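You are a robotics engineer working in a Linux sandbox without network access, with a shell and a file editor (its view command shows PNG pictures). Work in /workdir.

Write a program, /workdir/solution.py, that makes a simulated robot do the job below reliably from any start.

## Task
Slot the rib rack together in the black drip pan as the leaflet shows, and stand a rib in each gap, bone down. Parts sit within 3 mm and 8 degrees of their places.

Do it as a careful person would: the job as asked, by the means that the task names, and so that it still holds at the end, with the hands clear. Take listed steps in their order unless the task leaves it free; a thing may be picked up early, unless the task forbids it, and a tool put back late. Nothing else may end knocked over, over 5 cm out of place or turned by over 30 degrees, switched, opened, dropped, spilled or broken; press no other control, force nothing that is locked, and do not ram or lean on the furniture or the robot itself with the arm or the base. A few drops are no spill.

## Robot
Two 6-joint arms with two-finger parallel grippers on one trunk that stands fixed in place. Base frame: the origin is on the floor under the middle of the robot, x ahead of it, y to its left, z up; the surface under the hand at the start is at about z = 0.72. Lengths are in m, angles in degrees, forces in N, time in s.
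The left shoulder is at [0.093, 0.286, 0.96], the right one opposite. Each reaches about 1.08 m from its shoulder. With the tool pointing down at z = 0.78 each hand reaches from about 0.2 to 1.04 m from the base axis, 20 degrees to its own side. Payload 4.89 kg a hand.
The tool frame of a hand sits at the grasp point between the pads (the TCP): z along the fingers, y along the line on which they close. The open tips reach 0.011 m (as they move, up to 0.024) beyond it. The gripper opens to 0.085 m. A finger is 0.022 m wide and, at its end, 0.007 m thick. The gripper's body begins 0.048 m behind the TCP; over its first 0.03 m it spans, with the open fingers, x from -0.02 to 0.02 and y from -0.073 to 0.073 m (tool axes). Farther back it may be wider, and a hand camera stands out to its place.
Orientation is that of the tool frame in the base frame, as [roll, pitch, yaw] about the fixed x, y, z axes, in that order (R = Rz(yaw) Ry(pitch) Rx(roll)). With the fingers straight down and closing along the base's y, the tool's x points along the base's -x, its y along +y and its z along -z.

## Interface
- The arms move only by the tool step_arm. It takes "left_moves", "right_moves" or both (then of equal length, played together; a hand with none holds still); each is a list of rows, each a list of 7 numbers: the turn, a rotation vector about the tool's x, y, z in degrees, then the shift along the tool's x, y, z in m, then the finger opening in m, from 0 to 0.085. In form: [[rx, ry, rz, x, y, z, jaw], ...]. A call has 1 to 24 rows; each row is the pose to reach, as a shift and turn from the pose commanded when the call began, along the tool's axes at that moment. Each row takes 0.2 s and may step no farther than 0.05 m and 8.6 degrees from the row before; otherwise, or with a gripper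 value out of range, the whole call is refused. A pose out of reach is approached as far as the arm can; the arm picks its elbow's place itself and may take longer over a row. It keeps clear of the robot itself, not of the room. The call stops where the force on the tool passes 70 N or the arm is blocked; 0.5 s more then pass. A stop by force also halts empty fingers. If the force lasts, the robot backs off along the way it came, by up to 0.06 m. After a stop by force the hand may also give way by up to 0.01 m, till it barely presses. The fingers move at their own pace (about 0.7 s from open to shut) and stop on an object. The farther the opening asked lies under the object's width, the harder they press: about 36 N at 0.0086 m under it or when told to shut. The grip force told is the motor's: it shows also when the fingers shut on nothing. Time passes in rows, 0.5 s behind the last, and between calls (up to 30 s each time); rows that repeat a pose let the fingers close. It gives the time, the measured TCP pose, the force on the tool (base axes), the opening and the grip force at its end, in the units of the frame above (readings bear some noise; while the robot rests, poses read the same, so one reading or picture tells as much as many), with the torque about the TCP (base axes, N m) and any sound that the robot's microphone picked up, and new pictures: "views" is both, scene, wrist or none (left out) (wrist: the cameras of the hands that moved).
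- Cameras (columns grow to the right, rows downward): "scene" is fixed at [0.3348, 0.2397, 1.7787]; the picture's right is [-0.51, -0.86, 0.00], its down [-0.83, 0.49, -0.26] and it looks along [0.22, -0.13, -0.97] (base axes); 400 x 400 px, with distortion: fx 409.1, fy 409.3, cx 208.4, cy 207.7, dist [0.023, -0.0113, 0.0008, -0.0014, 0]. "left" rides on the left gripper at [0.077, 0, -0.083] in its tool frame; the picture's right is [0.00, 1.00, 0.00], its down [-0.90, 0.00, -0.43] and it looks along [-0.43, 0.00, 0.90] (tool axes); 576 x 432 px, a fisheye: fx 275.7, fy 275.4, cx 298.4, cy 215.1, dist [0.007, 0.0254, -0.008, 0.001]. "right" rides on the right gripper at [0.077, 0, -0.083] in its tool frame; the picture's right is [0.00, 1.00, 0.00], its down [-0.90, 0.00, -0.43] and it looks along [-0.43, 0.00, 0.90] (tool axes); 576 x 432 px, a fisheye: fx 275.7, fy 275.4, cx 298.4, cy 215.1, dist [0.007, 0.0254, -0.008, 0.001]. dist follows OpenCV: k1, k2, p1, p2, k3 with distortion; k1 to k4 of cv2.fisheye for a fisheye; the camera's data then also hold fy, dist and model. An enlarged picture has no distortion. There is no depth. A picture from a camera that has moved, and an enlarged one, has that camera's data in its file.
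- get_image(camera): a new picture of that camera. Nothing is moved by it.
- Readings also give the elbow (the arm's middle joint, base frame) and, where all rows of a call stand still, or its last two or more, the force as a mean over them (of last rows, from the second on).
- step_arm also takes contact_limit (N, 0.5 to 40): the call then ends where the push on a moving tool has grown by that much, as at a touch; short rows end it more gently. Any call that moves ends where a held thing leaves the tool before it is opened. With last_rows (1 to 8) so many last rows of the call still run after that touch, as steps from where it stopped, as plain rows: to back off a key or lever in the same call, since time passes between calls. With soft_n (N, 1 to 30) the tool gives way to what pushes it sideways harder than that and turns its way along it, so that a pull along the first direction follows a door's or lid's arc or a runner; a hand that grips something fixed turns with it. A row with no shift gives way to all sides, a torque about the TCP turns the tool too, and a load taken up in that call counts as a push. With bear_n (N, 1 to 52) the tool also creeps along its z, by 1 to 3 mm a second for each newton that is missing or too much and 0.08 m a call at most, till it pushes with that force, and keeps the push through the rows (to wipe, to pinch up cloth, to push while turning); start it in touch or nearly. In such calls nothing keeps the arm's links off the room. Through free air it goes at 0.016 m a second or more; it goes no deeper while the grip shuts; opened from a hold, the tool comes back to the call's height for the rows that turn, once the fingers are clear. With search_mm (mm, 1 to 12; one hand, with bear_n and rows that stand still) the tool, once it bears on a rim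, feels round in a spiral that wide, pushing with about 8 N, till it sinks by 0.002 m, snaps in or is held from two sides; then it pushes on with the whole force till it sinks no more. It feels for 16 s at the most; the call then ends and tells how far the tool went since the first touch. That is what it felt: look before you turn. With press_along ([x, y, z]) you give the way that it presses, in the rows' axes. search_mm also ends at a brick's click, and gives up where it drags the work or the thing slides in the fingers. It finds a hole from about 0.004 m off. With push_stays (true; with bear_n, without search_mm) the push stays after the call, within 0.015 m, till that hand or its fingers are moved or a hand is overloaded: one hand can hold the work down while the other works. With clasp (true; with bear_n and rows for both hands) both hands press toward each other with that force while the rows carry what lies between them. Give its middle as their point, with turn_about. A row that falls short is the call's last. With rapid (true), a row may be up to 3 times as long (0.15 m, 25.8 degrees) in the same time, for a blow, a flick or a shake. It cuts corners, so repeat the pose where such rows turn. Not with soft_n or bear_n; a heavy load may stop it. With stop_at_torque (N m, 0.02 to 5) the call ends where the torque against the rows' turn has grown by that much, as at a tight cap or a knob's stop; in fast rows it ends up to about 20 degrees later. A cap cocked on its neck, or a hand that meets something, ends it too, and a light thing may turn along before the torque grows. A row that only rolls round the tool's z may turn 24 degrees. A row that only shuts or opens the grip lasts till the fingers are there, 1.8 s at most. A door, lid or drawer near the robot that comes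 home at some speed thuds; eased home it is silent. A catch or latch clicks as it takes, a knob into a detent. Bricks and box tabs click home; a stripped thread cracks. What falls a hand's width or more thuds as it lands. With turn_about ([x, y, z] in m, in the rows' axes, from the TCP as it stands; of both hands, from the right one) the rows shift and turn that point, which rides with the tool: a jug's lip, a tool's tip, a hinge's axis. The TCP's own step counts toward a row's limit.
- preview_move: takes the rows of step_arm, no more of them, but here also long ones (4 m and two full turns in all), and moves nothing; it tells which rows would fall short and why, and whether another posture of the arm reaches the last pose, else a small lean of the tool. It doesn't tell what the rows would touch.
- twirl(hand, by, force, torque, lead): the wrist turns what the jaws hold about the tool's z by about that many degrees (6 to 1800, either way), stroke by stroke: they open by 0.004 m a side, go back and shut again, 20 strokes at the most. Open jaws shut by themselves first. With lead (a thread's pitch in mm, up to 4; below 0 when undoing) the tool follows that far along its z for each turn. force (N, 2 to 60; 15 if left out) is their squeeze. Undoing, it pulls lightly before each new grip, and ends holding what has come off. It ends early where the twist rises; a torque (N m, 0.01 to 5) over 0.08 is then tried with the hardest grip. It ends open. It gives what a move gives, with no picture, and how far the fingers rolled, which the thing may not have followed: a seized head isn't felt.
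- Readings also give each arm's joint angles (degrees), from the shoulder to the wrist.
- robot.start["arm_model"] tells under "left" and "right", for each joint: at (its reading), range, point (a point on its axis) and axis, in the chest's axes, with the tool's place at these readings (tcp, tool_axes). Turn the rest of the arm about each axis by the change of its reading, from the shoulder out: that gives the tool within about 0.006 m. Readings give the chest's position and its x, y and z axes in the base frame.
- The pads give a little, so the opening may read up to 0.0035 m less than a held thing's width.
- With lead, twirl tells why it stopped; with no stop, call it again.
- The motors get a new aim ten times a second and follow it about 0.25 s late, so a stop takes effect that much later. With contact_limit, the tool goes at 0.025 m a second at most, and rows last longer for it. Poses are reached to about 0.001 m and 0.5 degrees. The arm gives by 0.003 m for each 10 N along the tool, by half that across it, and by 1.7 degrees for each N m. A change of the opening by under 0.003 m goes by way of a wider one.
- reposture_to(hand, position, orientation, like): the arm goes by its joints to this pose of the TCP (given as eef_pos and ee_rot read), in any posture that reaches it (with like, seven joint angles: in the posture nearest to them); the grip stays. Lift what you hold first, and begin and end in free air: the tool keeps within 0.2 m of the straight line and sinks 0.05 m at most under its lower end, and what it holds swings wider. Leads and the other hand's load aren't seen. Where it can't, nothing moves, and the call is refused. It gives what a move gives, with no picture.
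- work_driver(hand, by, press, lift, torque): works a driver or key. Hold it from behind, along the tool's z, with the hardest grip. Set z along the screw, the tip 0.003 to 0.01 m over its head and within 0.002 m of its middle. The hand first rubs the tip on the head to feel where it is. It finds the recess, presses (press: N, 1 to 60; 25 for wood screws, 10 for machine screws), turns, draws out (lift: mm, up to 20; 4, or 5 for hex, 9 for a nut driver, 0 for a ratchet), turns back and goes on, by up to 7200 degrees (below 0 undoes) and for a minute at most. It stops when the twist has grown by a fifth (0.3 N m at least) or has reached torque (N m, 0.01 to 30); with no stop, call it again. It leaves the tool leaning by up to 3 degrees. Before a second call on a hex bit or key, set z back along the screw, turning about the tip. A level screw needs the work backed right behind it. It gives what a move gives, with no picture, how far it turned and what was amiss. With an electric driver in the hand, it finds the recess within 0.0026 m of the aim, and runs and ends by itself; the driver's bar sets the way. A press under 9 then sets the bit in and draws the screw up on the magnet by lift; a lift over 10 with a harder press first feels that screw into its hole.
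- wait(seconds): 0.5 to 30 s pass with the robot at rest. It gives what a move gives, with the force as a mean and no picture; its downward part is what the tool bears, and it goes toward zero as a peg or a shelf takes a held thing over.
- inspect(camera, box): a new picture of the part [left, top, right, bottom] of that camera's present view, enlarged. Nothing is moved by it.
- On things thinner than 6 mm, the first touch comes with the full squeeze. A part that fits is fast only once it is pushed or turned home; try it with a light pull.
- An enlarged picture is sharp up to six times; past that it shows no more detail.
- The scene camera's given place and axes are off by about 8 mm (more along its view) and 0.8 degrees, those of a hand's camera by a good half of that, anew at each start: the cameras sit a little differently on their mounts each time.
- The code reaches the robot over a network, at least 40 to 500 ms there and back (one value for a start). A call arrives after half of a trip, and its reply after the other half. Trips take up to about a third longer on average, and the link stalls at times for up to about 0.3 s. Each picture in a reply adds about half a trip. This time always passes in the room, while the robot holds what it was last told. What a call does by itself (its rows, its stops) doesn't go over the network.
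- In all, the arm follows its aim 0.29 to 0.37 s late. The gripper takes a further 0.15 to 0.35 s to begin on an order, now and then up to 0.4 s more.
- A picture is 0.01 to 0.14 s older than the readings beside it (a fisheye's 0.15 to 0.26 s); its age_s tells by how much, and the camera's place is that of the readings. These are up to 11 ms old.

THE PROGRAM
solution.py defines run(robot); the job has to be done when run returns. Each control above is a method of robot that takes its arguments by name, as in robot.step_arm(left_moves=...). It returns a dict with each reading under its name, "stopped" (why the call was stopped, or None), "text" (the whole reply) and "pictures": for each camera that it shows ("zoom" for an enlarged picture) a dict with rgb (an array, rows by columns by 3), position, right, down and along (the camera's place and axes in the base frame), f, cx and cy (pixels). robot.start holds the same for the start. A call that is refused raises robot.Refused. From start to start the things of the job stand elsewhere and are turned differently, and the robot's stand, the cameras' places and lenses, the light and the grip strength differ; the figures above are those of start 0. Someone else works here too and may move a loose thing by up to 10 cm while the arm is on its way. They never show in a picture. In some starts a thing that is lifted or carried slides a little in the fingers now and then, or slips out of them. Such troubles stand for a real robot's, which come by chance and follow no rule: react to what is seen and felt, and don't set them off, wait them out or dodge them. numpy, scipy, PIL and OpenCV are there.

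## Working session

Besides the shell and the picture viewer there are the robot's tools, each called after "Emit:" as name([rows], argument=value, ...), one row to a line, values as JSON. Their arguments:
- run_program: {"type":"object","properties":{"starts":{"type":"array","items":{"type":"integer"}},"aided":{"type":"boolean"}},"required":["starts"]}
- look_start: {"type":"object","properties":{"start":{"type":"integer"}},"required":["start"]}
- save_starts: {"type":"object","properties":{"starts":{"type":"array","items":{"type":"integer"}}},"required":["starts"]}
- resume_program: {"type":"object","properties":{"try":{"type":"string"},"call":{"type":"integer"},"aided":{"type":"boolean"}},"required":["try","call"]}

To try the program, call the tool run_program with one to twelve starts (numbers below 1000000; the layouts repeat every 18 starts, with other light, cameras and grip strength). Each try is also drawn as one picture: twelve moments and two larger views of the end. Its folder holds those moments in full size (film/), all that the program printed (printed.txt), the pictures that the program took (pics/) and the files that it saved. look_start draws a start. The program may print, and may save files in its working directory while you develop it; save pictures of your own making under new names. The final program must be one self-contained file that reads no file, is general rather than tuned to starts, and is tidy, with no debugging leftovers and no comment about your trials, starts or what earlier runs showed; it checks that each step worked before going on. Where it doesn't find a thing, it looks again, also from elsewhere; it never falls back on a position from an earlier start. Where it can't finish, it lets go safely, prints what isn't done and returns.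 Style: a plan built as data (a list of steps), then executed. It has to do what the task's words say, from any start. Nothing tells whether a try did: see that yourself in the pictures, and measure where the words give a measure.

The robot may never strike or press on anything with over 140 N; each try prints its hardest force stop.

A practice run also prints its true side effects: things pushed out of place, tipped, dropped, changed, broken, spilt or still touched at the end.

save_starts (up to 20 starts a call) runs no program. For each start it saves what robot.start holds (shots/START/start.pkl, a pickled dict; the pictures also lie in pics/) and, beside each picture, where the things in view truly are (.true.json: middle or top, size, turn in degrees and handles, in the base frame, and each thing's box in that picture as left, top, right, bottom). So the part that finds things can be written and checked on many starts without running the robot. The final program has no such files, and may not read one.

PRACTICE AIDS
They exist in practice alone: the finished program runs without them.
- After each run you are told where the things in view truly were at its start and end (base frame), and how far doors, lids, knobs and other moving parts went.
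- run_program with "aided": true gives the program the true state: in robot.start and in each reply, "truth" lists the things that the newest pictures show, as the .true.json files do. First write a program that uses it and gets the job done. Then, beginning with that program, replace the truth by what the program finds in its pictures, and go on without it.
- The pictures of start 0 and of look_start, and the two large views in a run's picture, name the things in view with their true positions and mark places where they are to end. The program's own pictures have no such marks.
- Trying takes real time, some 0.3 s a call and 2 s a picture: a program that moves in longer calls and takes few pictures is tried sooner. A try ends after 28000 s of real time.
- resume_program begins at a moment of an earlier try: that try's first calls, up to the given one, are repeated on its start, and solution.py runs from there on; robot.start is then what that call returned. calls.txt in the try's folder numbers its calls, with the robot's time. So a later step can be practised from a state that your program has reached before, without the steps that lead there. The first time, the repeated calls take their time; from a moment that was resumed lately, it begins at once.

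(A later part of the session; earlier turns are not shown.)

Emit:
resume_program(try="021_start142", call=382, aided=true)

```text
start 142: the program ran to its end; ended at 748 s after 22 calls; force stops 0; side effects: rr divider4 is still touched; rr rib2 is still touched; picture: runs/022_start142/film.png
truly, at the start (base frame, m): long slotted rail middle [0.804, 0.196, 0.746], turned 5.0 degrees; long slotted rail middle [0.801, 0.23, 0.746], turned 5.0 degrees; divider plate middle [0.722, 0.258, 0.76], turned 5.0 degrees; divider plate middle [0.874, 0.272, 0.76], turned 5.0 degrees; divider plate middle [0.719, 0.293, 0.76], turned 5.0 degrees; divider plate middle [0.87, 0.307, 0.76], turned 5.0 degrees; divider plate middle [0.716, 0.328, 0.76], turned 5.0 degrees; rubbed beef rib middle [0.64, -0.293, 0.75], turned -89.0 degrees; rubbed beef rib middle [0.71, -0.294, 0.75], turned -94.0 degrees; rubbed beef rib middle [0.78, -0.294, 0.75], turned -90.0 degrees; rubbed beef rib middle [0.989, -0.312, 0.746], turned -107.0 degrees; white rib tray middle [0.745, -0.294, 0.727], turned -91.0 degrees; black drip pan middle [0.76, -0.007, 0.732], turned -90.0 degrees; glaze cup middle [0.68, -0.446, 0.735], turned -90.0 degrees; slaw cup middle [0.8, -0.446, 0.735], turned -90.0 degrees; grooved plate stand middle [0.798, 0.265, 0.73], turned -85.0 degrees
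truly, at the end (base frame, m): long slotted rail middle [0.795, -0.006, 0.742], turned 90.0 degrees; long slotted rail middle [0.725, -0.006, 0.742], turned -90.0 degrees; divider plate middle [0.76, 0.104, 0.762], turned 0.0 degrees; divider plate middle [0.76, -0.061, 0.762], turned 0.0 degrees; divider plate middle [0.76, 0.049, 0.762], turned 0.0 degrees; divider plate middle [0.759, -0.116, 0.762], turned 0.0 degrees; divider plate middle [0.76, -0.006, 0.762], turned 0.0 degrees; rubbed beef rib middle [0.76, -0.038, 0.786], turned 0.0 degrees; rubbed beef rib middle [0.76, 0.078, 0.786], turned -180.0 degrees; rubbed beef rib middle [0.76, 0.02, 0.786], turned 0.0 degrees; rubbed beef rib middle [0.76, -0.089, 0.786], turned -180.0 degrees; black drip pan middle [0.76, -0.007, 0.732], turned -90.0 degrees; grooved plate stand middle [0.774, 0.284, 0.73], turned -83.0 degrees; white rib tray middle [0.745, -0.294, 0.727], turned -91.0 degrees; rib rack leaflet middle [1.108, 0.023, 0.853], turned -93.0 degrees
truly, parts that move: brown takeaway box lid flap turns from 90 (shut) to 0 (open) degrees: 0 at the start, 0 to 0 on the way, 0 at the end; brown takeaway box left lid wing turns from 90 (shut) to 0 (open) degrees: 0 at the start, 0 to 0 on the way, 0 at the end; brown takeaway box left back ear turns from 90 (shut) to 0 (open) degrees: 0 at the start, 0 to 0 on the way, 0 at the end; brown takeaway box lid turns from 90 (shut) to 0 (open) degrees: 0 at the start, 0 to 0 on the way, 0 at the end; brown takeaway box right lid wing turns from 90 (shut) to 0 (open) degrees: 0 at the start, 0 to 0 on the way, 0 at the end
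0.0381 [(-89, 0), (-34, 0), (20, 0), (77, 0)]
0.039 0.0392 0.5 2.4 [(-89, 0), (-38, 0), (20, 0), (78, 0)]
0.04 0.0402 0.1 2.0 [(-89, 0), (-38, 0), (20, 0), (78, 0)]
0.0405 0.0403 0.1 1.7 [(-89, 0), (-38, 0), (20, 0), (78, 0)]
0.041 0.0417 0.1 1.7 [(-89, 0), (-38, 0), (20, 0), (78, 0)]
0.0415 0.0417 0.1 1.9 [(-89, 0), (-38, 0), (20, 0), (78, 0)]
0.042 0.0423 0.0 1.9 [(-89, 0), (-38, 0), (20, 0), (78, 0)]
0.043 0.0436 0.0 1.5 [(-89, 0), (-38, 0), (20, 0), (78, 0)]
```

```bash
cd /workdir; ls; wc -l src/*.py; ls dev; ls -d tries/* 2>/dev/null | tail -20
```

```text
dev
pics
runs
shots
solution.py
src
start0
tab.py
   65 src/00_head.py
  112 src/10_geometry.py
  128 src/20_camera.py
  148 src/30_arm.py
   70 src/40_calibration.py
  144 src/41_fitting.py
   56 src/42_pan.py
   90 src/43_plates.py
   83 src/44_ribs.py
  162 src/45_fallen.py
  108 src/50_moves.py
  165 src/55_looking.py
  180 src/57_grips.py
  190 src/60_handling.py
  197 src/65_job.py
   37 src/70_plan.py
 1935 total
a1.py
a2.py
base.py
brief.py
build.py
cases.py
collect.py
drops.py
ds.py
e1.py
e10.py
e11.py
e2.py
e3.py
e4.py
e5.py
e6.py
e7.py
e8.py
e9.py
ev.py
fake.py
lg.py
mini.py
mont.py
off.py
off2.py
off3.py
offline.py
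pl.py
prog.py
rand.py
rb.py
reach.py
shrub.py
slip.py
spy.py
stub.py
t.py
t2.py
```

```bash
cd /workdir; cat src/00_head.py src/10_geometry.py src/20_camera.py src/30_arm.py
```

```text
"""Slots the rib rack together in the drip pan and stands a rib in each gap.

The job is the list PLAN at the end of this file. Everything is found with the two hand cameras,
which are first calibrated against the still scene. A pose is a 4 x 4 matrix in the base frame;
a thing's own frame sits at its middle, with x along its length and z up.
"""
from contextlib import suppress
from dataclasses import dataclass
from functools import cache, cached_property
from itertools import combinations, product

import cv2
import numpy as np
from scipy.optimize import least_squares
from scipy.spatial.transform import Rotation

TABLE = 0.72
UP = np.array([0.0, 0.0, 1.0])

# Length, thickness and height of the things.
SIZE = {
    "pan": (0.19, 0.31, 0.024),
    "stand": (0.29, 0.174, 0.021),
    "rail": (0.27, 0.003, 0.036),
    "divider": (0.12, 0.003, 0.064),
    "rib": (0.144, 0.038, 0.052),
    "bone": (0.012, 0.026, 0.018),
    "leaflet": (0.44, 0.08, 0.28),
    "long rim": (0.01, 0.31, 0.024),
    "short rim": (0.19, 0.01, 0.024),
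    "clip": (0.016, 0.022, 0.02),
    "rack": (0.13, 0.29, 0.2),
    "gripper": (0.04, 0.146, 0.174),
}
LEAFLET_LEAN = 20
ROUNDING = {"rib": 0.009}
CHAMFER = {"rail": 0.0, "divider": 0.016}
# Height of a part's foot over the table where it belongs, its way down from where it may first touch,
# and from where it has least play.
SEAT_FOOT = {"rail": 0.004, "divider": 0.010, "rib": 0.040}
ENTRY = {"rail": 0.018, "divider": 0.030, "rib": 0.034}
NARROWS = {"rail": 0.018, "divider": 0.014, "rib": 0.0}
GROOVES = (-0.07, -0.035, 0.0, 0.035, 0.07)
GROOVE_FOOT = 0.008


class Trouble(Exception):
    """A step cannot be finished."""


@dataclass(eq=False)
class Thing:
    kind: str
    pose: np.ndarray

    @property
    def size(self):
        return np.array(SIZE[self.kind])

    @property
    def place(self):
        return self.pose[:3, 3]

    def at(self, pose):
        return Thing(self.kind, pose)
# ---------------------------------------------------------------- geometry

def shift(x=0.0, y=0.0, z=0.0):
    pose = np.eye(4)
    pose[:3, 3] = x, y, z
    return pose


def turn(axis, degrees):
    i, j = {"x": (1, 2), "y": (2, 0), "z": (0, 1)}[axis]
    c, s = np.cos(np.radians(degrees)), np.sin(np.radians(degrees))
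    pose = np.eye(4)
    pose[i, i], pose[i, j], pose[j, i], pose[j, j] = c, -s, s, c
    return pose


def twist(vector):
    """The pose made of a shift (m) and a rotation vector (radians)."""
    pose = shift(*vector[:3])
    pose[:3, :3] = Rotation.from_rotvec(vector[3:]).as_matrix()
    return pose


def untwist(pose):
    return np.r_[pose[:3, 3], Rotation.from_matrix(pose[:3, :3]).as_rotvec()]


def inverse(pose):
    return np.linalg.inv(pose)


def carry(pose, points):
    return np.asarray(points, float) @ pose[:3, :3].T + pose[:3, 3]


def unit(vectors):
    return vectors / np.maximum(np.linalg.norm(vectors, axis=-1, keepdims=True), 1e-12)


def raised(pose, height):
    return shift(z=height) @ pose


def moved(pose, way):
    return shift(*way) @ pose


def sweep(pose, way):
    """Poses close together on a straight way."""
    return [moved(pose, share * way) for share in np.linspace(0, 1, int(np.linalg.norm(way) / 0.003) + 2)]


def heading(pose):
    """The yaw of a thing or a tool, read from its y axis."""
    return np.degrees(np.arctan2(-pose[0, 1], pose[1, 1]))


def levelled(pose):
    """The level pose at the same place whose x axis heads the same way."""
    return shift(*pose[:3, 3]) @ turn("z", np.degrees(np.arctan2(pose[1, 0], pose[0, 0])))


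def tilt(pose, axis=2):
    """The angle between one of a pose's axes and straight up."""
    return np.degrees(np.arccos(np.clip(pose[2, axis], -1, 1)))


def apart(a, b):
    """Distance and angle between two poses."""
    change = untwist(inverse(a) @ b)
    return np.linalg.norm(change[:3]), np.degrees(np.linalg.norm(change[3:]))


def downward(yaw=0.0, pitch=0.0, roll=0.0):
    """A tool that points down; pitch leans its tips toward +x, roll toward +y."""
    return turn("z", yaw) @ turn("x", roll) @ turn("y", 180 - pitch)


def between(a, b, share):
    """A pose on the way from a to b; the yaw never passes through the robot's own direction."""
    yaw_a, yaw_b = heading(a), heading(b)
    lean_a, lean_b = (turn("z", -yaw_a) @ a)[:3, :3], (turn("z", -yaw_b) @ b)[:3, :3]
    change = Rotation.from_matrix(lean_a.T @ lean_b).as_rotvec()
    pose = shift(*(a[:3, 3] + share * (b[:3, 3] - a[:3, 3])))
    pose[:3, :3] = (turn("z", yaw_a + share * (yaw_b - yaw_a))[:3, :3] @ lean_a
                    @ Rotation.from_rotvec(share * change).as_matrix())
    return pose


def nearest_on(path, pose):
    """The pose on a path that lies nearest to this one."""
    stops = [between(a, b, share) for a, b in zip(path, path[1:]) for share in np.linspace(0, 1, 13)]
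    return min(stops, key=lambda stop: np.linalg.norm(stop[:3, 3] - pose[:3, 3]))


def box_distance(points, thing):
    """Signed distance of points from a thing's bounding box."""
    radius = ROUNDING.get(thing.kind, 0.0)
    beyond = np.abs(carry(inverse(thing.pose), points)) - thing.size / 2 + radius
    return np.linalg.norm(np.maximum(beyond, 0), axis=-1) + np.minimum(beyond.max(axis=-1), 0) - radius


def half_height(thing):
    return np.abs(thing.pose[2, :3]) @ thing.size / 2


def lattice(*ranges):
    return np.array(list(product(*ranges)), float)


def body_points(thing):
    return carry(thing.pose, thing.size * lattice(np.linspace(-0.5, 0.5, 41), (-0.4, 0.4), np.linspace(-0.45, 0.45, 9)))
# ---------------------------------------------------------------- pictures

def pixel_values(image, pixels):
    flat = np.clip(pixels, -9, 9999).astype(np.float32).reshape(-1, 2)
    padded = np.resize(flat, (len(flat) // 1024 + 1, 1024, 2))
    values = cv2.remap(image, padded, None, cv2.INTER_LINEAR).reshape(-1, *image.shape[2:])
    return values[:len(flat)].reshape(pixels.shape[:-1] + image.shape[2:])


def ramp(values, low, high):
    return np.clip((values - low) / (high - low), 0, 1)


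class View:
    """A hand camera's picture, placed with that hand's present calibration."""

    def __init__(self, hand, picture, tool, opening):
        self.hand, self.tool, self.opening = hand, tool, opening
        self.rgb = np.asarray(picture["rgb"], np.uint8)
        self.focal = np.array([picture["f"], picture.get("fy", picture["f"])])
        self.centre = np.array([picture["cx"], picture["cy"]])
        self.fisheye = picture["dist"] if picture.get("model") == "fisheye" else None
        given = shift(*picture["position"])
        given[:3, :3] = Rotation.from_matrix(
            np.column_stack([picture["right"], picture["down"], picture["along"]])).as_matrix()
        self.given = given

    @property
    def pose(self):
        return self.given @ self.hand.mount

    @property
    def eye(self):
        return self.pose[:3, 3]

    def spread(self, angle):
        k, square = self.fisheye, angle * angle
        return angle * (1 + square * (k[0] + square * (k[1] + square * (k[2] + square * k[3]))))

    def project(self, points):
        local = carry(inverse(self.pose), points)
        side, depth = local[..., :2], local[..., 2:]
        if self.fisheye is None:
            return self.centre + self.focal * side / np.maximum(depth, 1e-6)
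        radius = np.maximum(np.linalg.norm(side, axis=-1, keepdims=True), 1e-9)
        angle = np.minimum(np.arctan2(radius, depth), 1.6)
        return self.centre + self.focal * side / radius * self.spread(angle)

    @cached_property
    def open_area(self):
        """1 where the picture shows the room, 0 on the gripper and outside the lens's circle."""
        mask = np.zeros(self.rgb.shape[:2], np.uint8)
        if self.fisheye is None:
            mask[:] = 1
        else:
            cv2.circle(mask, tuple(int(c) for c in self.centre), int(1.1 * self.focal[0]), 1, -1)
        for piece in gripper_pieces(self.opening):
            corners = cv2.convexHull(self.project(carry(self.tool, piece)).astype(np.float32))
            cv2.fillConvexPoly(mask, np.clip(corners, -4000, 4000).astype(np.int32), 0)
        mask[:1], mask[-1:], mask[:, :1], mask[:, -1:] = 0, 0, 0, 0
        return cv2.erode(mask, np.ones((7, 7), np.uint8)).astype(np.float32)

    @cached_property
    def colour(self):
        return cv2.GaussianBlur(self.rgb.astype(np.float32), (0, 0), 0.7)

    @cached_property
    def lightness(self):
        """Brightness, with 1 for the usual brightness of the room."""
        grey = self.colour.max(axis=2)
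        return grey / float(np.percentile(grey[self.open_area > 0], 65))

    @cached_property
    def redness(self):
        red, green, blue = np.moveaxis(self.colour, 2, 0)
        return (red - np.maximum(green, blue)) / (red + 12)

    @cached_property
    def meatiness(self):
        return ramp(self.redness, 0.32, 0.48)

    @cached_property
    def darkness(self):
        return 1 - ramp(self.lightness, 0.38, 0.6)

    @cached_property
    def woodiness(self):
        red, green, blue = np.moveaxis(self.colour, 2, 0)
        yellow = (np.minimum(red, green) - blue) / (green + 12)
        return ramp(yellow, 0.16, 0.4) * ramp(self.redness, 0.02, 0.1) * (1 - ramp(self.redness, 0.38, 0.48))

    @cached_property
    def sheen(self):
        """High on bare metal that mirrors the sky, lower on wood, leaves and the pan."""
        return np.log(self.colour[..., 2] + 10) - 0.6 * np.log(self.colour[..., 0] + 10)

    @cached_property
    def shade(self):
        """Colour on a scale on which an edge shows as well in the shade as in the light."""
        return np.log(self.colour + 25)

    @cached_property
    def slopes(self):
        """The products of the picture's slopes to the right and downward."""
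        right, down = (cv2.Sobel(self.shade, -1, k, 1 - k, scale=0.125) for k in (1, 0))
        products = np.dstack([(right * right).sum(2), (right * down).sum(2), (down * down).sum(2)])
        return cv2.GaussianBlur(products, (0, 0), 0.8)

    def edges(self, points, directions):
        """How clearly the picture shows an edge through each point along its direction, and if the point is in view."""
        pixels = self.project(points)
        x, y = np.moveaxis(unit(self.project(points + 0.001 * directions) - pixels), -1, 0)
        xx, xy, yy = np.moveaxis(pixel_values(self.slopes, pixels), -1, 0)
        along = xx * x * x + 2 * xy * x * y + yy * y * y
        return np.tanh(np.sqrt(np.maximum(xx + yy - 6 * along, 0)) / 0.07), pixel_values(self.open_area, pixels)

    def sample(self, image, points):
        """The values of an image of this view at places in the room."""
        return pixel_values(image, self.project(points))

    def bearings(self, pixels):
        """Unit rays of a fisheye's pixels, in the camera's own axes."""
        side = (pixels - self.centre) / self.focal
        radius = np.maximum(np.linalg.norm(side, axis=-1, keepdims=True), 1e-9)
        angle = radius.copy()
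        for _ in range(12):
            angle += radius - self.spread(angle)
        return np.concatenate([side / radius * np.sin(angle), np.cos(angle)], axis=-1)
# ---------------------------------------------------------------- arms

PARKED = {"left": shift(0.36, 0.38, 1.05) @ downward(), "right": shift(0.42, -0.55, 1.05) @ downward()}
FINGER_TIP = 0.024
CAMERA = np.array([0.077, 0.0, -0.083])


def tip_reach(opening):
    """How far the finger tips stand out beyond the TCP at this opening."""
    return FINGER_TIP - 0.057 * (1 - np.sqrt(1 - ((opening / 2 - 0.005) / 0.057) ** 2))


@cache
def hand_points(opening, sink=0.0):
    """Points on the fingers, knuckles, body and camera, in the tool frame; all but the tips lower by `sink`."""
    tip, half = tip_reach(opening), opening / 2
    across = (-0.011, -0.0055, 0.0, 0.0055, 0.011)
    one_side = np.vstack([
        lattice(across, half + np.array([0.001, 0.0035, 0.0065]), [tip]),
        lattice(across, half + np.array([0.0065, 0.013]), tip - np.array([0.0065, 0.015, 0.025])),
        lattice(np.linspace(-0.019, 0.019, 5), half + np.array([0.012, 0.019, 0.026, 0.032]), [tip - 0.046]),
        lattice((-0.02, 0.0, 0.02), (0.02, 0.04, 0.06, min(0.073, 0.062 + half / 3)), (-0.05, -0.075)),
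    ])
    camera = CAMERA + lattice((-0.02, 0.0, 0.02), (-0.018, 0.0, 0.018), (-0.02, 0.02))
    flange = lattice((-0.03, 0.03), (-0.03, 0.03), (-0.11, -0.15))
    return np.minimum(np.vstack([one_side, one_side * [1, -1, 1], camera, flange]) + (0, 0, sink), (1, 1, tip))


def gripper_pieces(opening):
    """Convex pieces that together cover what a hand's camera sees of its gripper."""
    tip, half = tip_reach(opening), opening / 2
    finger = lattice((-0.012, 0.012), half + np.array([-0.001, 0.008]), (tip + 0.001, tip - 0.04))
    back = lattice((-0.012, 0.012), half + np.array([0.0, 0.014]), (tip - 0.007, tip - 0.04))
    knuckle = lattice((-0.018, 0.018), half + np.array([-0.002, 0.032]), (tip - 0.042, tip - 0.055))
    links = lattice((-0.02, 0.02), (0.008, 0.07), (-0.07, -0.09))
    side = [np.vstack([finger, back]), np.vstack([back[1::2], knuckle]), np.vstack([knuckle, links])]
    return side + [piece * [1, -1, 1] for piece in side] + [lattice((0, 0.036), (-0.04, 0, 0.04), (-0.069, -0.09))]


class Hand:
    """One arm with its gripper and camera. `aim` is the pose that it was last told."""

    STRETCH = 0.803

    def __init__(self, robot, side):
        self.robot, self.side = robot, side
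        self.outward = 1 if side == "left" else -1
        model = robot.start["arm_model"][side]
        self.base = np.array(model["point"][0]) + robot.start["chest position"]
        self.reply = robot.start
        self.aim, self.readings = self.measured, 1
        self.jaw = min(self.width, 0.085)
        self.mount = np.eye(4)
        self.load = self.held = None

    @property
    def measured(self):
        pose = shift(*self.reply[self.side + "_eef_pos"])
        pose[:3, :3] = Rotation.from_euler("xyz", self.reply[self.side + "_ee_rot"], degrees=True).as_matrix()
        return pose

    @property
    def width(self):
        return self.reply[self.side + "_width"]

    @property
    def force(self):
        return np.array(self.reply[self.side + "_force"])

    @property
    def parked(self):
        return apart(self.aim, PARKED[self.side])[0] < 0.02

    def span(self, thing):
        """How wide a thing is between the pads."""
        return thing.size[np.abs(self.held[:3, 1]).argmax()]

    def holds(self, thing):
        return abs(self.width - self.span(thing)) < (0.0018 if self.span(thing) < 0.01 else 0.007)

    def limb(self, tool):
        """Elbow, first wrist joint and sideways axis of the arm, and how far it is stretched."""
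        wrist = tool[:3, 3] - 0.242 * tool[:3, 2]
        x, y, _ = wrist - self.base
        angle = np.arctan2(y, x) + self.outward * np.arcsin(min(1.0, 0.134 / np.hypot(x, y)))
        side = np.array([-np.sin(angle), np.cos(angle), 0.0])
        joint = wrist - 0.1 * unit(np.cross(tool[:3, 2], side)) + 0.134 * self.outward * side
        stretch = np.linalg.norm(joint - self.base)
        line = (joint - self.base) / stretch
        along = (0.425 ** 2 - 0.392 ** 2 + stretch ** 2) / (2 * stretch)
        rise = np.sqrt(max(0.425 ** 2 - along ** 2, 0.0))
        elbow = self.base + along * line + rise * unit(UP - line[2] * line)
        return elbow, joint, self.outward * side, stretch

    def reaches(self, tool):
        return self.limb(tool)[3] < self.STRETCH

    def play(self, poses, **options):
        """Runs through poses, one a row. Returns why the arm stopped, or None."""
        for first in range(0, len(poses), 24):
            part, back = poses[first:first + 24], inverse(self.aim)
            changes = [untwist(back @ pose) for pose in part]
            rows = [[*map(float, np.degrees(c[3:])), *map(float, c[:3]), float(self.jaw)] for c in changes]
            self.reply = self.robot.step_arm(**{self.side + "_moves": rows}, **options)
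            stopped = self.reply["stopped"] or ("out of reach" if "out of reach" in self.reply["text"] else None)
            if stopped:
                on_line = "row's line" in stopped
                self.aim = nearest_on([self.aim] + part, self.measured) if on_line else self.measured
                self.readings = 1 if on_line else 0
                return stopped
            # The aim is not told after a stop, so it is averaged from the readings that follow.
            self.readings = min(self.readings + 1, 8)
            error = untwist(inverse(part[-1]) @ self.measured)
            loaded = np.linalg.norm(self.force) > 4.5
            self.aim = part[-1] @ twist(error * (0 if loaded else 1 / self.readings))
        return None

    def move(self, *goals, step=0.04, settle=0, **options):
        """Moves through the goals in straight lines, then rests for `settle` rows."""
        poses, last = [], self.aim
        for goal in goals:
            distance, angle = apart(last, goal)
            angle = max(angle, abs(heading(goal) - heading(last)))
            count = int(np.ceil(max(distance / step, angle / 6.5, 1)))
            poses += [between(last, goal, k / count) for k in range(1, count + 1)]
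            last = goal
        return self.play(poses + [last] * settle, **options)

    def trimmed(self, goal):
        """What to aim at so that the tool comes to a goal nearby, given how far it is off its aim now."""
        return goal @ inverse(self.measured) @ self.aim

    def bear_down(self, width):
        """Bears down lightly; with a width (mm), it also feels round in a spiral till the held part sinks."""
        down = [float(part) for part in -self.aim[2, :3]]
        search = dict(search_mm=width) if width else {}
        self.play([self.aim] * (2 if width else 10), bear_n=8, press_along=down, **search)
        self.aim, self.readings = self.measured, 0

    def set_jaw(self, opening):
        self.jaw = opening
        return self.play([self.aim])

    def view(self, reply, name):
        return View(self, reply["pictures"][name], self.measured, self.width)

    def look(self):
        return self.view(self.robot.get_image(camera=self.side), self.side)
```

```bash
cd /workdir; cat src/40_calibration.py src/41_fitting.py src/42_pan.py src/43_plates.py
```

```text
# ---------------------------------------------------------------- calibration

def landmarks(view):
    """Rays and descriptors of the marks that a picture shows."""
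    grey = cv2.createCLAHE(2.0, (6, 6)).apply(cv2.cvtColor(view.rgb, cv2.COLOR_RGB2GRAY))
    finder = cv2.SIFT_create(1500, 3, 0.02, 10, 1.4, True)
    points, descriptors = finder.detectAndCompute(grey, view.open_area.astype(np.uint8))
    return view.bearings(np.array([point.pt for point in points]).reshape(-1, 2)), descriptors


def ray_misses(a, b, rays_a, rays_b):
    """By what angle the rays of two cameras miss each other."""
    one, other = rays_a @ a[:3, :3].T, rays_b @ b[:3, :3].T
    base = unit(b[:3, 3] - a[:3, 3])
    normal_one, normal_other = np.cross(base, one), np.cross(base, other)
    scale = np.sqrt((normal_one ** 2).sum(1) + (normal_other ** 2).sum(1) + 1e-4)
    return (normal_one * other).sum(1) / scale


def meeting_points(a, b, rays_a, rays_b):
    """Where the rays of two cameras meet, for those that do so at a clear angle."""
    one, other = rays_a @ a[:3, :3].T, rays_b @ b[:3, :3].T
    normal = np.cross(one, other)
    distance = (np.cross(b[:3, 3] - a[:3, 3], other) * normal).sum(1) / np.maximum((normal ** 2).sum(1), 1e-9)
    meet = (np.abs(ray_misses(a, b, rays_a, rays_b)) < 0.002) & (np.linalg.norm(normal, axis=1) > 0.12) & (distance > 0)
    return (a[:3, 3] + distance[:, None] * one)[meet]


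def calibrate(views):
    """Sets each camera's mount so that the rays to the same marks meet. Returns where they meet."""
    hands = list({view.hand.side: view.hand for view in views}.values())
    marks = [landmarks(view) for view in views]
    pairs = []
    for i, j in combinations(range(len(views)), 2):
        if min(len(marks[i][0]), len(marks[j][0])) < 2:
            continue
        matches = cv2.BFMatcher().knnMatch(marks[i][1], marks[j][1], k=2)
        index = np.array([(m.queryIdx, m.trainIdx) for m, n in matches if m.distance < 0.75 * n.distance], int)
        rays = [marks[k][0][index.reshape(-1, 2)[:, n]] for n, k in enumerate((i, j))]
        likely = np.abs(ray_misses(views[i].pose, views[j].pose, *rays)) < 0.05
        pairs.append((views[i], views[j], rays[0][likely], rays[1][likely]))

    def misses(mounts):
        for hand, mount in zip(hands, mounts.reshape(-1, 6)):
            hand.mount = twist(mount)
        return np.concatenate([ray_misses(a.pose, b.pose, *rays) for a, b, *rays in pairs])

    mounts = np.zeros(6 * len(hands))
    for scale in (0.01, 0.003, 0.001):
        mounts = least_squares(lambda m: np.r_[misses(m), 0.05 * m], mounts, loss="cauchy", f_scale=scale,
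                               x_scale=0.005, max_nfev=25).x
    misses(mounts)
    return np.vstack([meeting_points(a.pose, b.pose, *rays) for a, b, *rays in pairs])


def find_leaflet(marks, pan):
    """The leaning sheet behind the pan, from the printed marks that stand over the table there."""
    x, y, z = (marks - (*pan.place[:2], TABLE)).T
    foot = x - z * np.tan(np.radians(LEAFLET_LEAN))
    on = (z > 0.04) & (z < 0.27) & (foot > 0.1) & (foot < 0.45) & (np.abs(y) < 0.4)
    line = np.array([0.0, np.median(foot[on]) if on.any() else 0.0])
    for width in (0.03, 0.015, 0.01):
        on &= np.abs(foot - np.polyval(line, y)) < width
        if on.sum() < 20:
            return None
        line = np.polyfit(y[on], foot[on], 1)
    middle = np.percentile(y[on], (1, 99)).mean()
    place = shift(*(pan.place[:2] + (np.polyval(line, middle), middle)), TABLE)
    return Thing("leaflet", place @ turn("z", 90 - np.degrees(np.arctan(line[0]))) @ turn("x", LEAFLET_LEAN)
                 @ shift(0, -SIZE["leaflet"][1] / 2, SIZE["leaflet"][2] / 2))
# ---------------------------------------------------------------- finding shapes in pictures

CELL = 0.004


def plan_view(views, feature, height, centre, half):
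    """A feature of the pictures laid out on a level plane: its grid, mean value and whether it was seen."""
    xs, ys = (c + np.arange(-h, h + CELL / 2, CELL) for c, h in zip(centre[:2], half))
    grid = np.stack([*np.meshgrid(xs, ys, indexing="ij"), np.full((len(xs), len(ys)), height)], axis=-1)
    total, weight = np.zeros(grid.shape[:2]), np.zeros(grid.shape[:2])
    for view in views:
        steepness = np.maximum(unit(view.eye - grid)[..., 2], 0)
        share = view.sample(view.open_area, grid) * steepness ** 4
        total += share * view.sample(getattr(view, feature), grid)
        weight += share
    return grid, (total / np.maximum(weight, 1e-6)).astype(np.float32), weight > 0.02


def match_rectangle(grid, values, seen, size, yaws, band, margin=0.016):
    """How well a rectangle, high inside its rim and low around it, fits at each cell, and at which yaw."""
    radius = int(np.hypot(*size[:2]) / 2 / CELL + margin / CELL) + 1
    cells = CELL * lattice(range(-radius, radius + 1), range(-radius, radius + 1), [0])
    signed = ((values - 0.5) * seen).astype(np.float32)
    scores = []
    for yaw in yaws:
        beyond = (np.abs(carry(turn("z", -yaw), cells))[:, :2] - np.array(size[:2]) / 2).max(axis=1)
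        inner, outer = (beyond < 0) & (beyond > -band), (beyond > 0.002) & (beyond < margin)
        kernel = (inner / inner.sum() - outer / outer.sum()).reshape(2 * radius + 1, -1)
        scores.append(cv2.filter2D(signed, -1, kernel.astype(np.float32), borderType=cv2.BORDER_CONSTANT))
    return np.max(scores, axis=0), np.asarray(yaws)[np.argmax(scores, axis=0)]


def along_lines(starts, ends, spacing):
    """Points on straight lines, and the direction of the line at each."""
    points, directions = [np.zeros((0, 3))], [np.zeros((0, 3))]
    lengths = np.linalg.norm(np.subtract(ends, starts), axis=-1)
    marks = np.r_[0, np.cumsum(lengths)]
    for start, end, length, passed in zip(starts, ends, lengths, marks):
        places = np.arange((spacing / 2 - passed) % spacing, length, spacing)
        direction = unit(np.subtract(end, start))
        points.append(start + places[:, None] * direction)
        directions.append(np.tile(direction, (len(places), 1)))
    return np.vstack(points), np.vstack(directions)


def silhouette(view, pose, corners, spacing):
    """The outline of a convex body as this view shows it, running so that its outside is on the left."""
    rays = unit(corners - carry(inverse(pose), view.eye))
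    along = unit(rays.mean(axis=0))
    right = unit(np.cross(along, np.eye(3)[np.argmin(np.abs(along))]))
    flat = np.column_stack([rays @ right, rays @ np.cross(along, right)]) / np.maximum(rays @ along, 0.02)[:, None]
    ring = corners[cv2.convexHull(flat.astype(np.float32), returnPoints=False)[:, 0]]
    return along_lines(ring, np.roll(ring, -1, axis=0), spacing)


def hidden(view, points, things):
    """Which points lie behind one of the things, as seen from this view."""
    covered = np.zeros(len(points), bool)
    for thing in things:
        back = inverse(thing.pose)
        eye = carry(back, view.eye)
        ray = carry(back, points) - eye
        ray[np.abs(ray) < 1e-9] = 1e-9
        near, far = np.sort([(sign * (thing.size / 2 + 0.002) - eye) / ray for sign in (-1, 1)], axis=0)
        covered |= (near.max(axis=1) < np.minimum(far.min(axis=1), 1)) & (far.min(axis=1) > 0)
    return covered


def fit_outline(thing, views, lines, response, freedom, reaches, covers=()):
    """Moves a thing's model onto the edges in the pictures.

    lines(view, pose) gives points and directions in the thing's frame; response(view, pixels, scale)
    rates each step of the pixel rows that cross them; freedom gives how far each of the three shifts
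    and turns of the levelled thing may be in doubt (0 holds it fast). Returns the pose, the share of
    the points in view that lie on an edge, and their number.
    """
    pose = start = levelled(thing.pose)
    attitude, free = inverse(start) @ thing.pose, np.flatnonzero(freedom)
    doubt = np.asarray(freedom, float)[free]
    for reach in reaches:
        slopes, offsets, weights = [], [], []
        for view in views:
            points, directions = (carry(attitude, part) for part in lines(view, pose @ attitude))
            world = carry(pose, points)
            pixels = view.project(world)
            tangent = unit(view.project(carry(pose, points + 1e-4 * directions)) - pixels)
            normal = tangent[:, ::-1] * [1, -1]
            slope = np.stack([((view.project(carry(pose @ twist(1e-4 * np.eye(6)[k]), points)) - pixels)
                               * normal).sum(axis=1) / 1e-4 for k in free], axis=1)
            scale = view.focal[0] / np.linalg.norm(world - view.eye, axis=1)
            limit = np.maximum(reach * scale, 2.0)
            steps = np.arange(-np.ceil(limit.max(initial=2)) - 8, np.ceil(limit.max(initial=2)) + 8.1, 0.5)
            rows = pixels[:, None] + steps[:, None] * normal[:, None]
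            rating = response(view, rows, scale) * (np.abs(steps) <= limit[:, None])
            rating *= (1 - 0.4 * (steps / limit[:, None]) ** 2) * pixel_values(view.open_area, rows)
            best = np.clip(rating.argmax(axis=1), 1, len(steps) - 2)
            before, peak, after = (rating[np.arange(len(best)), best + k] for k in (-1, 0, 1))
            offset = steps[best] + 0.25 * np.clip((after - before) / np.maximum(2 * peak - before - after, 1e-6), -1, 1)
            shown = (pixel_values(view.open_area, pixels) > 0.5) & ~hidden(view, world, covers)
            slopes.append(slope[shown] / scale[shown, None])
            offsets.append(offset[shown] / scale[shown])
            weights.append(np.clip(peak, 0, 1)[shown] * np.minimum(scale[shown] / 1500, 1) ** 2)
        slope, offset, weight = np.vstack(slopes), np.concatenate(offsets), np.concatenate(weights)
        if len(offset) < 8:
            return thing.pose, 0.0, 0
        drift, change = untwist(inverse(start) @ pose)[free], np.zeros(len(free))
        for width in reach * np.array([1, 0.6, 0.35, 0.25, 0.25]):
            trust = weight / (1 + ((offset - slope @ change) / width) ** 2) ** 2 / 0.002 ** 2
            change = np.linalg.solve(slope.T @ (slope * trust[:, None]) + np.diag(doubt ** -2.0),
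                                     slope.T @ (offset * trust) - drift / doubt ** 2)
        pose = pose @ twist(np.eye(6)[free].T @ change)
    agree = (np.abs(offset - slope @ change) < 0.6 * reach) & (weight > 0.25 * np.percentile(weight, 75)) & (weight > 0)
    return pose @ attitude, agree.mean(), int(agree.sum())


def step_across(values, gap=2):
    """The rise of the values across each step of their rows."""
    padded = np.pad(values, [(0, 0), (gap, gap)] + [(0, 0)] * (values.ndim - 2), mode="edge")
    return padded[:, 2 * gap:] - padded[:, :-2 * gap]


def rounded_ring(length, width, radius, height):
    """The corners of a level rectangle with round corners."""
    angles = np.radians(np.linspace(0, 90, 5))
    quarter = np.column_stack([length / 2 - radius * (1 - np.cos(angles)), width / 2 - radius * (1 - np.sin(angles)),
                               np.full(5, height)])
    return np.vstack([quarter * [a, b, 1] for a in (1, -1) for b in (1, -1)])


def peaks(score, least, radius):
    """The cells that top their surroundings, the best first."""
    width = 2 * int(radius / CELL) + 1
    cells = np.argwhere((score >= cv2.dilate(score, np.ones((width, width), np.uint8))) & (score > least))
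    return sorted(map(tuple, cells), key=lambda cell: -score[cell])


def best_views(views, point, count):
    """The views that show a point from nearest by."""
    shown = [view for view in views if view.sample(view.open_area, point[None])[0] > 0.5]
    return sorted(shown, key=lambda view: np.linalg.norm(view.eye - point))[:count]


LEVEL = (0.05, 0.05, 0, 0, 0, 0.3)
FREE = (0.05, 0.05, 0.03, 0.3, 0.3, 0.3)
# ---------------------------------------------------------------- the pan and the stand

PAN_BODY = np.vstack([rounded_ring(0.1893, 0.3093, 0.017, height) for height in (0.0105, -0.0063)])


def pan_pieces(pan):
    """What stands up from the pan's floor."""
    places = [("long rim", 0.09 * sign, 0) for sign in (1, -1)] + [("short rim", 0, 0.15 * sign) for sign in (1, -1)]
    places += [("clip", x, y) for x, y in product(RAILS, (0.129, -0.129))]
    return [Thing(kind, pan.pose @ shift(x, y)) for kind, x, y in places]


def refine_pan(pan, views, covers=(), reaches=(0.004, 0.002, 0.0012)):
    def response(view, rows, scale):
        light = pixel_values(view.lightness, rows)
        return step_across(np.minimum(light, 1.0)) / 0.25 * (1 - ramp(np.roll(light, 6, axis=1), 0.4, 0.6))

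    return fit_outline(pan, views, lambda view, pose: silhouette(view, pose, PAN_BODY, 0.004), response,
                       LEVEL, reaches, covers)


def fit_pan(rough, views, covers):
    """The best fit near a rough place, which the shade beside a neighbour may have drawn aside."""
    starts = [Thing("pan", rough.pose @ shift(x, y)) for x, y in lattice((0, -0.012, 0.012), (0, -0.012, 0.012))]
    fits = [refine_pan(start, views, covers, (0.01, 0.005, 0.002, 0.0012)) for start in starts]
    return max(fits, key=lambda fit: fit[1])


def find_pan(views):
    grid, values, seen = plan_view(views, "darkness", TABLE + 0.018, (0.72, -0.05), (0.32, 0.55))
    score, yaw = match_rectangle(grid, values, seen, SIZE["pan"], np.arange(-45, 46, 3), 0.022)
    best = np.unravel_index(score.argmax(), score.shape)
    return Thing("pan", shift(*grid[best][:2], TABLE + SIZE["pan"][2] / 2) @ turn("z", yaw[best])), score[best]


STAND_BODY = lattice((-0.145, 0.145), (-0.087, 0.087), (-0.0105, 0.0105))


def refine_stand(stand, views, covers=(), reaches=(0.008, 0.004, 0.002)):
    def response(view, rows, scale):
        wood = pixel_values(view.woodiness, rows)
        return -step_across(wood) / 0.4 * (1 - ramp(np.roll(wood, -14, axis=1), 0.75, 0.95))

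    return fit_outline(stand, views, lambda view, pose: silhouette(view, pose, STAND_BODY, 0.005), response,
                       LEVEL, reaches, covers)


def find_stand(views, near):
    grid, values, seen = plan_view(views, "woodiness", TABLE + 0.02, near, (0.3, 0.3))
    score, yaw = match_rectangle(grid, values, seen, SIZE["stand"], np.arange(-45, 46, 3), 0.04)
    best = np.unravel_index(score.argmax(), score.shape)
    rough = shift(*grid[best][:2], TABLE + SIZE["stand"][2] / 2) @ turn("z", yaw[best])
    # The dividers hide one side of the stand, so places to both sides are tried too.
    fits = [refine_stand(Thing("stand", rough @ shift(y=aside)), views) for aside in np.linspace(-0.036, 0.036, 7)]
    pose, share, _ = max(fits, key=lambda fit: fit[1])
    return Thing("stand", pose), share * (score[best] > 0.25)
# ---------------------------------------------------------------- the plates

SLOTS = np.array([-0.11, -0.055, 0.0, 0.055, 0.11])
RAILS = np.array([-0.035, 0.035])


def upper_edge(kind, eye, spacing):
    """Points on a plate's upper edge, weighted by how well they show from the eye.

    Points in the slots and just beyond the ends, where no edge may show, have negative weights.
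    """
    half, _, top = np.array(SIZE[kind]) / 2
    cut = CHAMFER[kind]
    corners = np.array([(half - cut, 0, top), (half, 0, top - cut - 1e-4), (half, 0, 0.013 - top)])
    ring = np.vstack([corners[::-1] * [-1, 1, 1], corners])
    points, directions = along_lines(ring[:-1], ring[1:], spacing)
    facing = (unit(eye - points) * np.cross(directions, (0, 1, 0))).sum(axis=1)
    weights = ramp(facing, 0.15, 0.6) * np.where(np.abs(directions[:, 2]) > 0.9, 0.2, 1) * spacing / 0.002
    bearing = (ring[:, 0] - eye[0]) / np.maximum(eye[2] - ring[:, 2], 0.01)
    outward = lattice((0.001, 0.002, 0.003, 0.005, 0.007, 0.009), [0], [0])
    gaps = [ring[bearing.argmin()] - outward, ring[bearing.argmax()] + outward]
    if kind == "rail":
        weights *= np.abs(points[:, :1] - SLOTS).min(axis=1) > 0.005
        gaps += [lattice(slot + np.array([-0.0015, 0, 0.0015]), [0], [top]) for slot in SLOTS]
    gaps = np.vstack(gaps)
    weights = np.r_[weights, -ramp(unit(eye - gaps)[:, 2], 0.15, 0.6)]
    points = np.vstack([points, gaps])
    return points, weights * np.minimum(0.2 / np.linalg.norm(eye - points, axis=1), 1) ** 2


def edge_scores(kind, poses, views, covers=(), spacing=0.002):
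    """For each of these poses of a plate, the share of its upper edge that shows as a bright line."""
    middle = poses[len(poses) // 2]
    total, shown = np.zeros(len(poses)), 0.0
    for view in views:
        points, weights = upper_edge(kind, carry(inverse(middle), view.eye), spacing)
        world = points @ poses[:, :3, :3].transpose(0, 2, 1) + poses[:, None, :3, 3]
        pixels = view.project(world)
        side = view.project(world + 0.0015 * poses[:, None, :3, 1]) - pixels
        side += 2.5 * unit(side)
        flanks = np.maximum(pixel_values(view.sheen, pixels + side), pixel_values(view.sheen, pixels - side))
        core = (pixel_values(view.sheen, pixels + 0.25 * side) + pixel_values(view.sheen, pixels - 0.25 * side)) / 2
        line = np.tanh(np.maximum(core - flanks, 0) / 0.25)
        weights = weights * ~hidden(view, carry(middle, points), covers) * pixel_values(view.open_area, pixels)
        total += (weights * (line - 0.35)).sum(axis=1)
        shown += np.maximum(weights, 0).sum(axis=1).max()
    return 0.35 + total / max(shown, 12)


def search_pose(pose, score, spans):
    """The best pose nearby. Each of the spans is one round: (axis, half width, steps) for every axis tried."""
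    best = 0.0
    for span in spans:
        changes = np.zeros((int(np.prod([steps for _, _, steps in span])), 6))
        changes[:, [axis for axis, _, _ in span]] = lattice(*[np.linspace(-half, half, steps) for _, half, steps in span])
        moves = np.tile(np.eye(4), (len(changes), 1, 1))
        moves[:, :3, :3], moves[:, :3, 3] = Rotation.from_rotvec(changes[:, 3:]).as_matrix(), changes[:, :3]
        scores = score(pose @ moves)
        best = scores.max()
        weights = np.maximum(scores - 0.985 * best, 0) + 1e-9
        pose = pose @ twist(weights @ changes / weights.sum())
    return pose, best


def refine_plate(plate, views, covers=()):
    """Fits a standing plate to its upper edge. Returns its pose and how much of that edge was seen."""
    rounds = (((0, 0.012, 5), (1, 0.007, 11), (5, 0.02, 3)), ((1, 0.0015, 7), (5, 0.012, 7)), ((0, 0.03, 121),),
              ((1, 0.001, 7), (5, 0.005, 5)))
    return search_pose(plate.pose, lambda poses: edge_scores(plate.kind, poses, views, covers), rounds)


def find_plates(views, stand, kinds, known):
    """The plates of these kinds that stand in the grooves; less proof will do where one is known to have stood."""
    plates, places = [], lattice(np.linspace(-0.13, 0.13, 66), np.linspace(-0.006, 0.006, 9))
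    for groove in GROOVES:
        found, taken = [], []
        for kind in kinds:
            height = GROOVE_FOOT + (SIZE[kind][2] - SIZE["stand"][2]) / 2
            poses = np.array([stand.pose @ shift(along, groove + aside, height) for along, aside in places])
            scores = edge_scores(kind, poses, views, spacing=0.005)
            for plate in known:
                scores += 0.08 * (plate.kind == kind) * (np.linalg.norm(poses[:, :3, 3] - plate.place, axis=1) < 0.004)
            # A stretch of a rail's edge may pass for a divider, so a rail in its usual place goes first.
            ranks = scores + 0.1 * (kind == "rail") * (np.abs(places[:, 0]) < 0.012)
            found += [(ranks[k], Thing(kind, poses[k])) for k in np.flatnonzero(scores > 0.45)]
        for _, plate in sorted(found, key=lambda item: -item[0]):
            if all(apart(plate.pose, other.pose)[0] > (plate.size[0] + other.size[0]) / 2 - 0.01 for other in taken):
                taken.append(plate)
        plates += taken
    return plates
```

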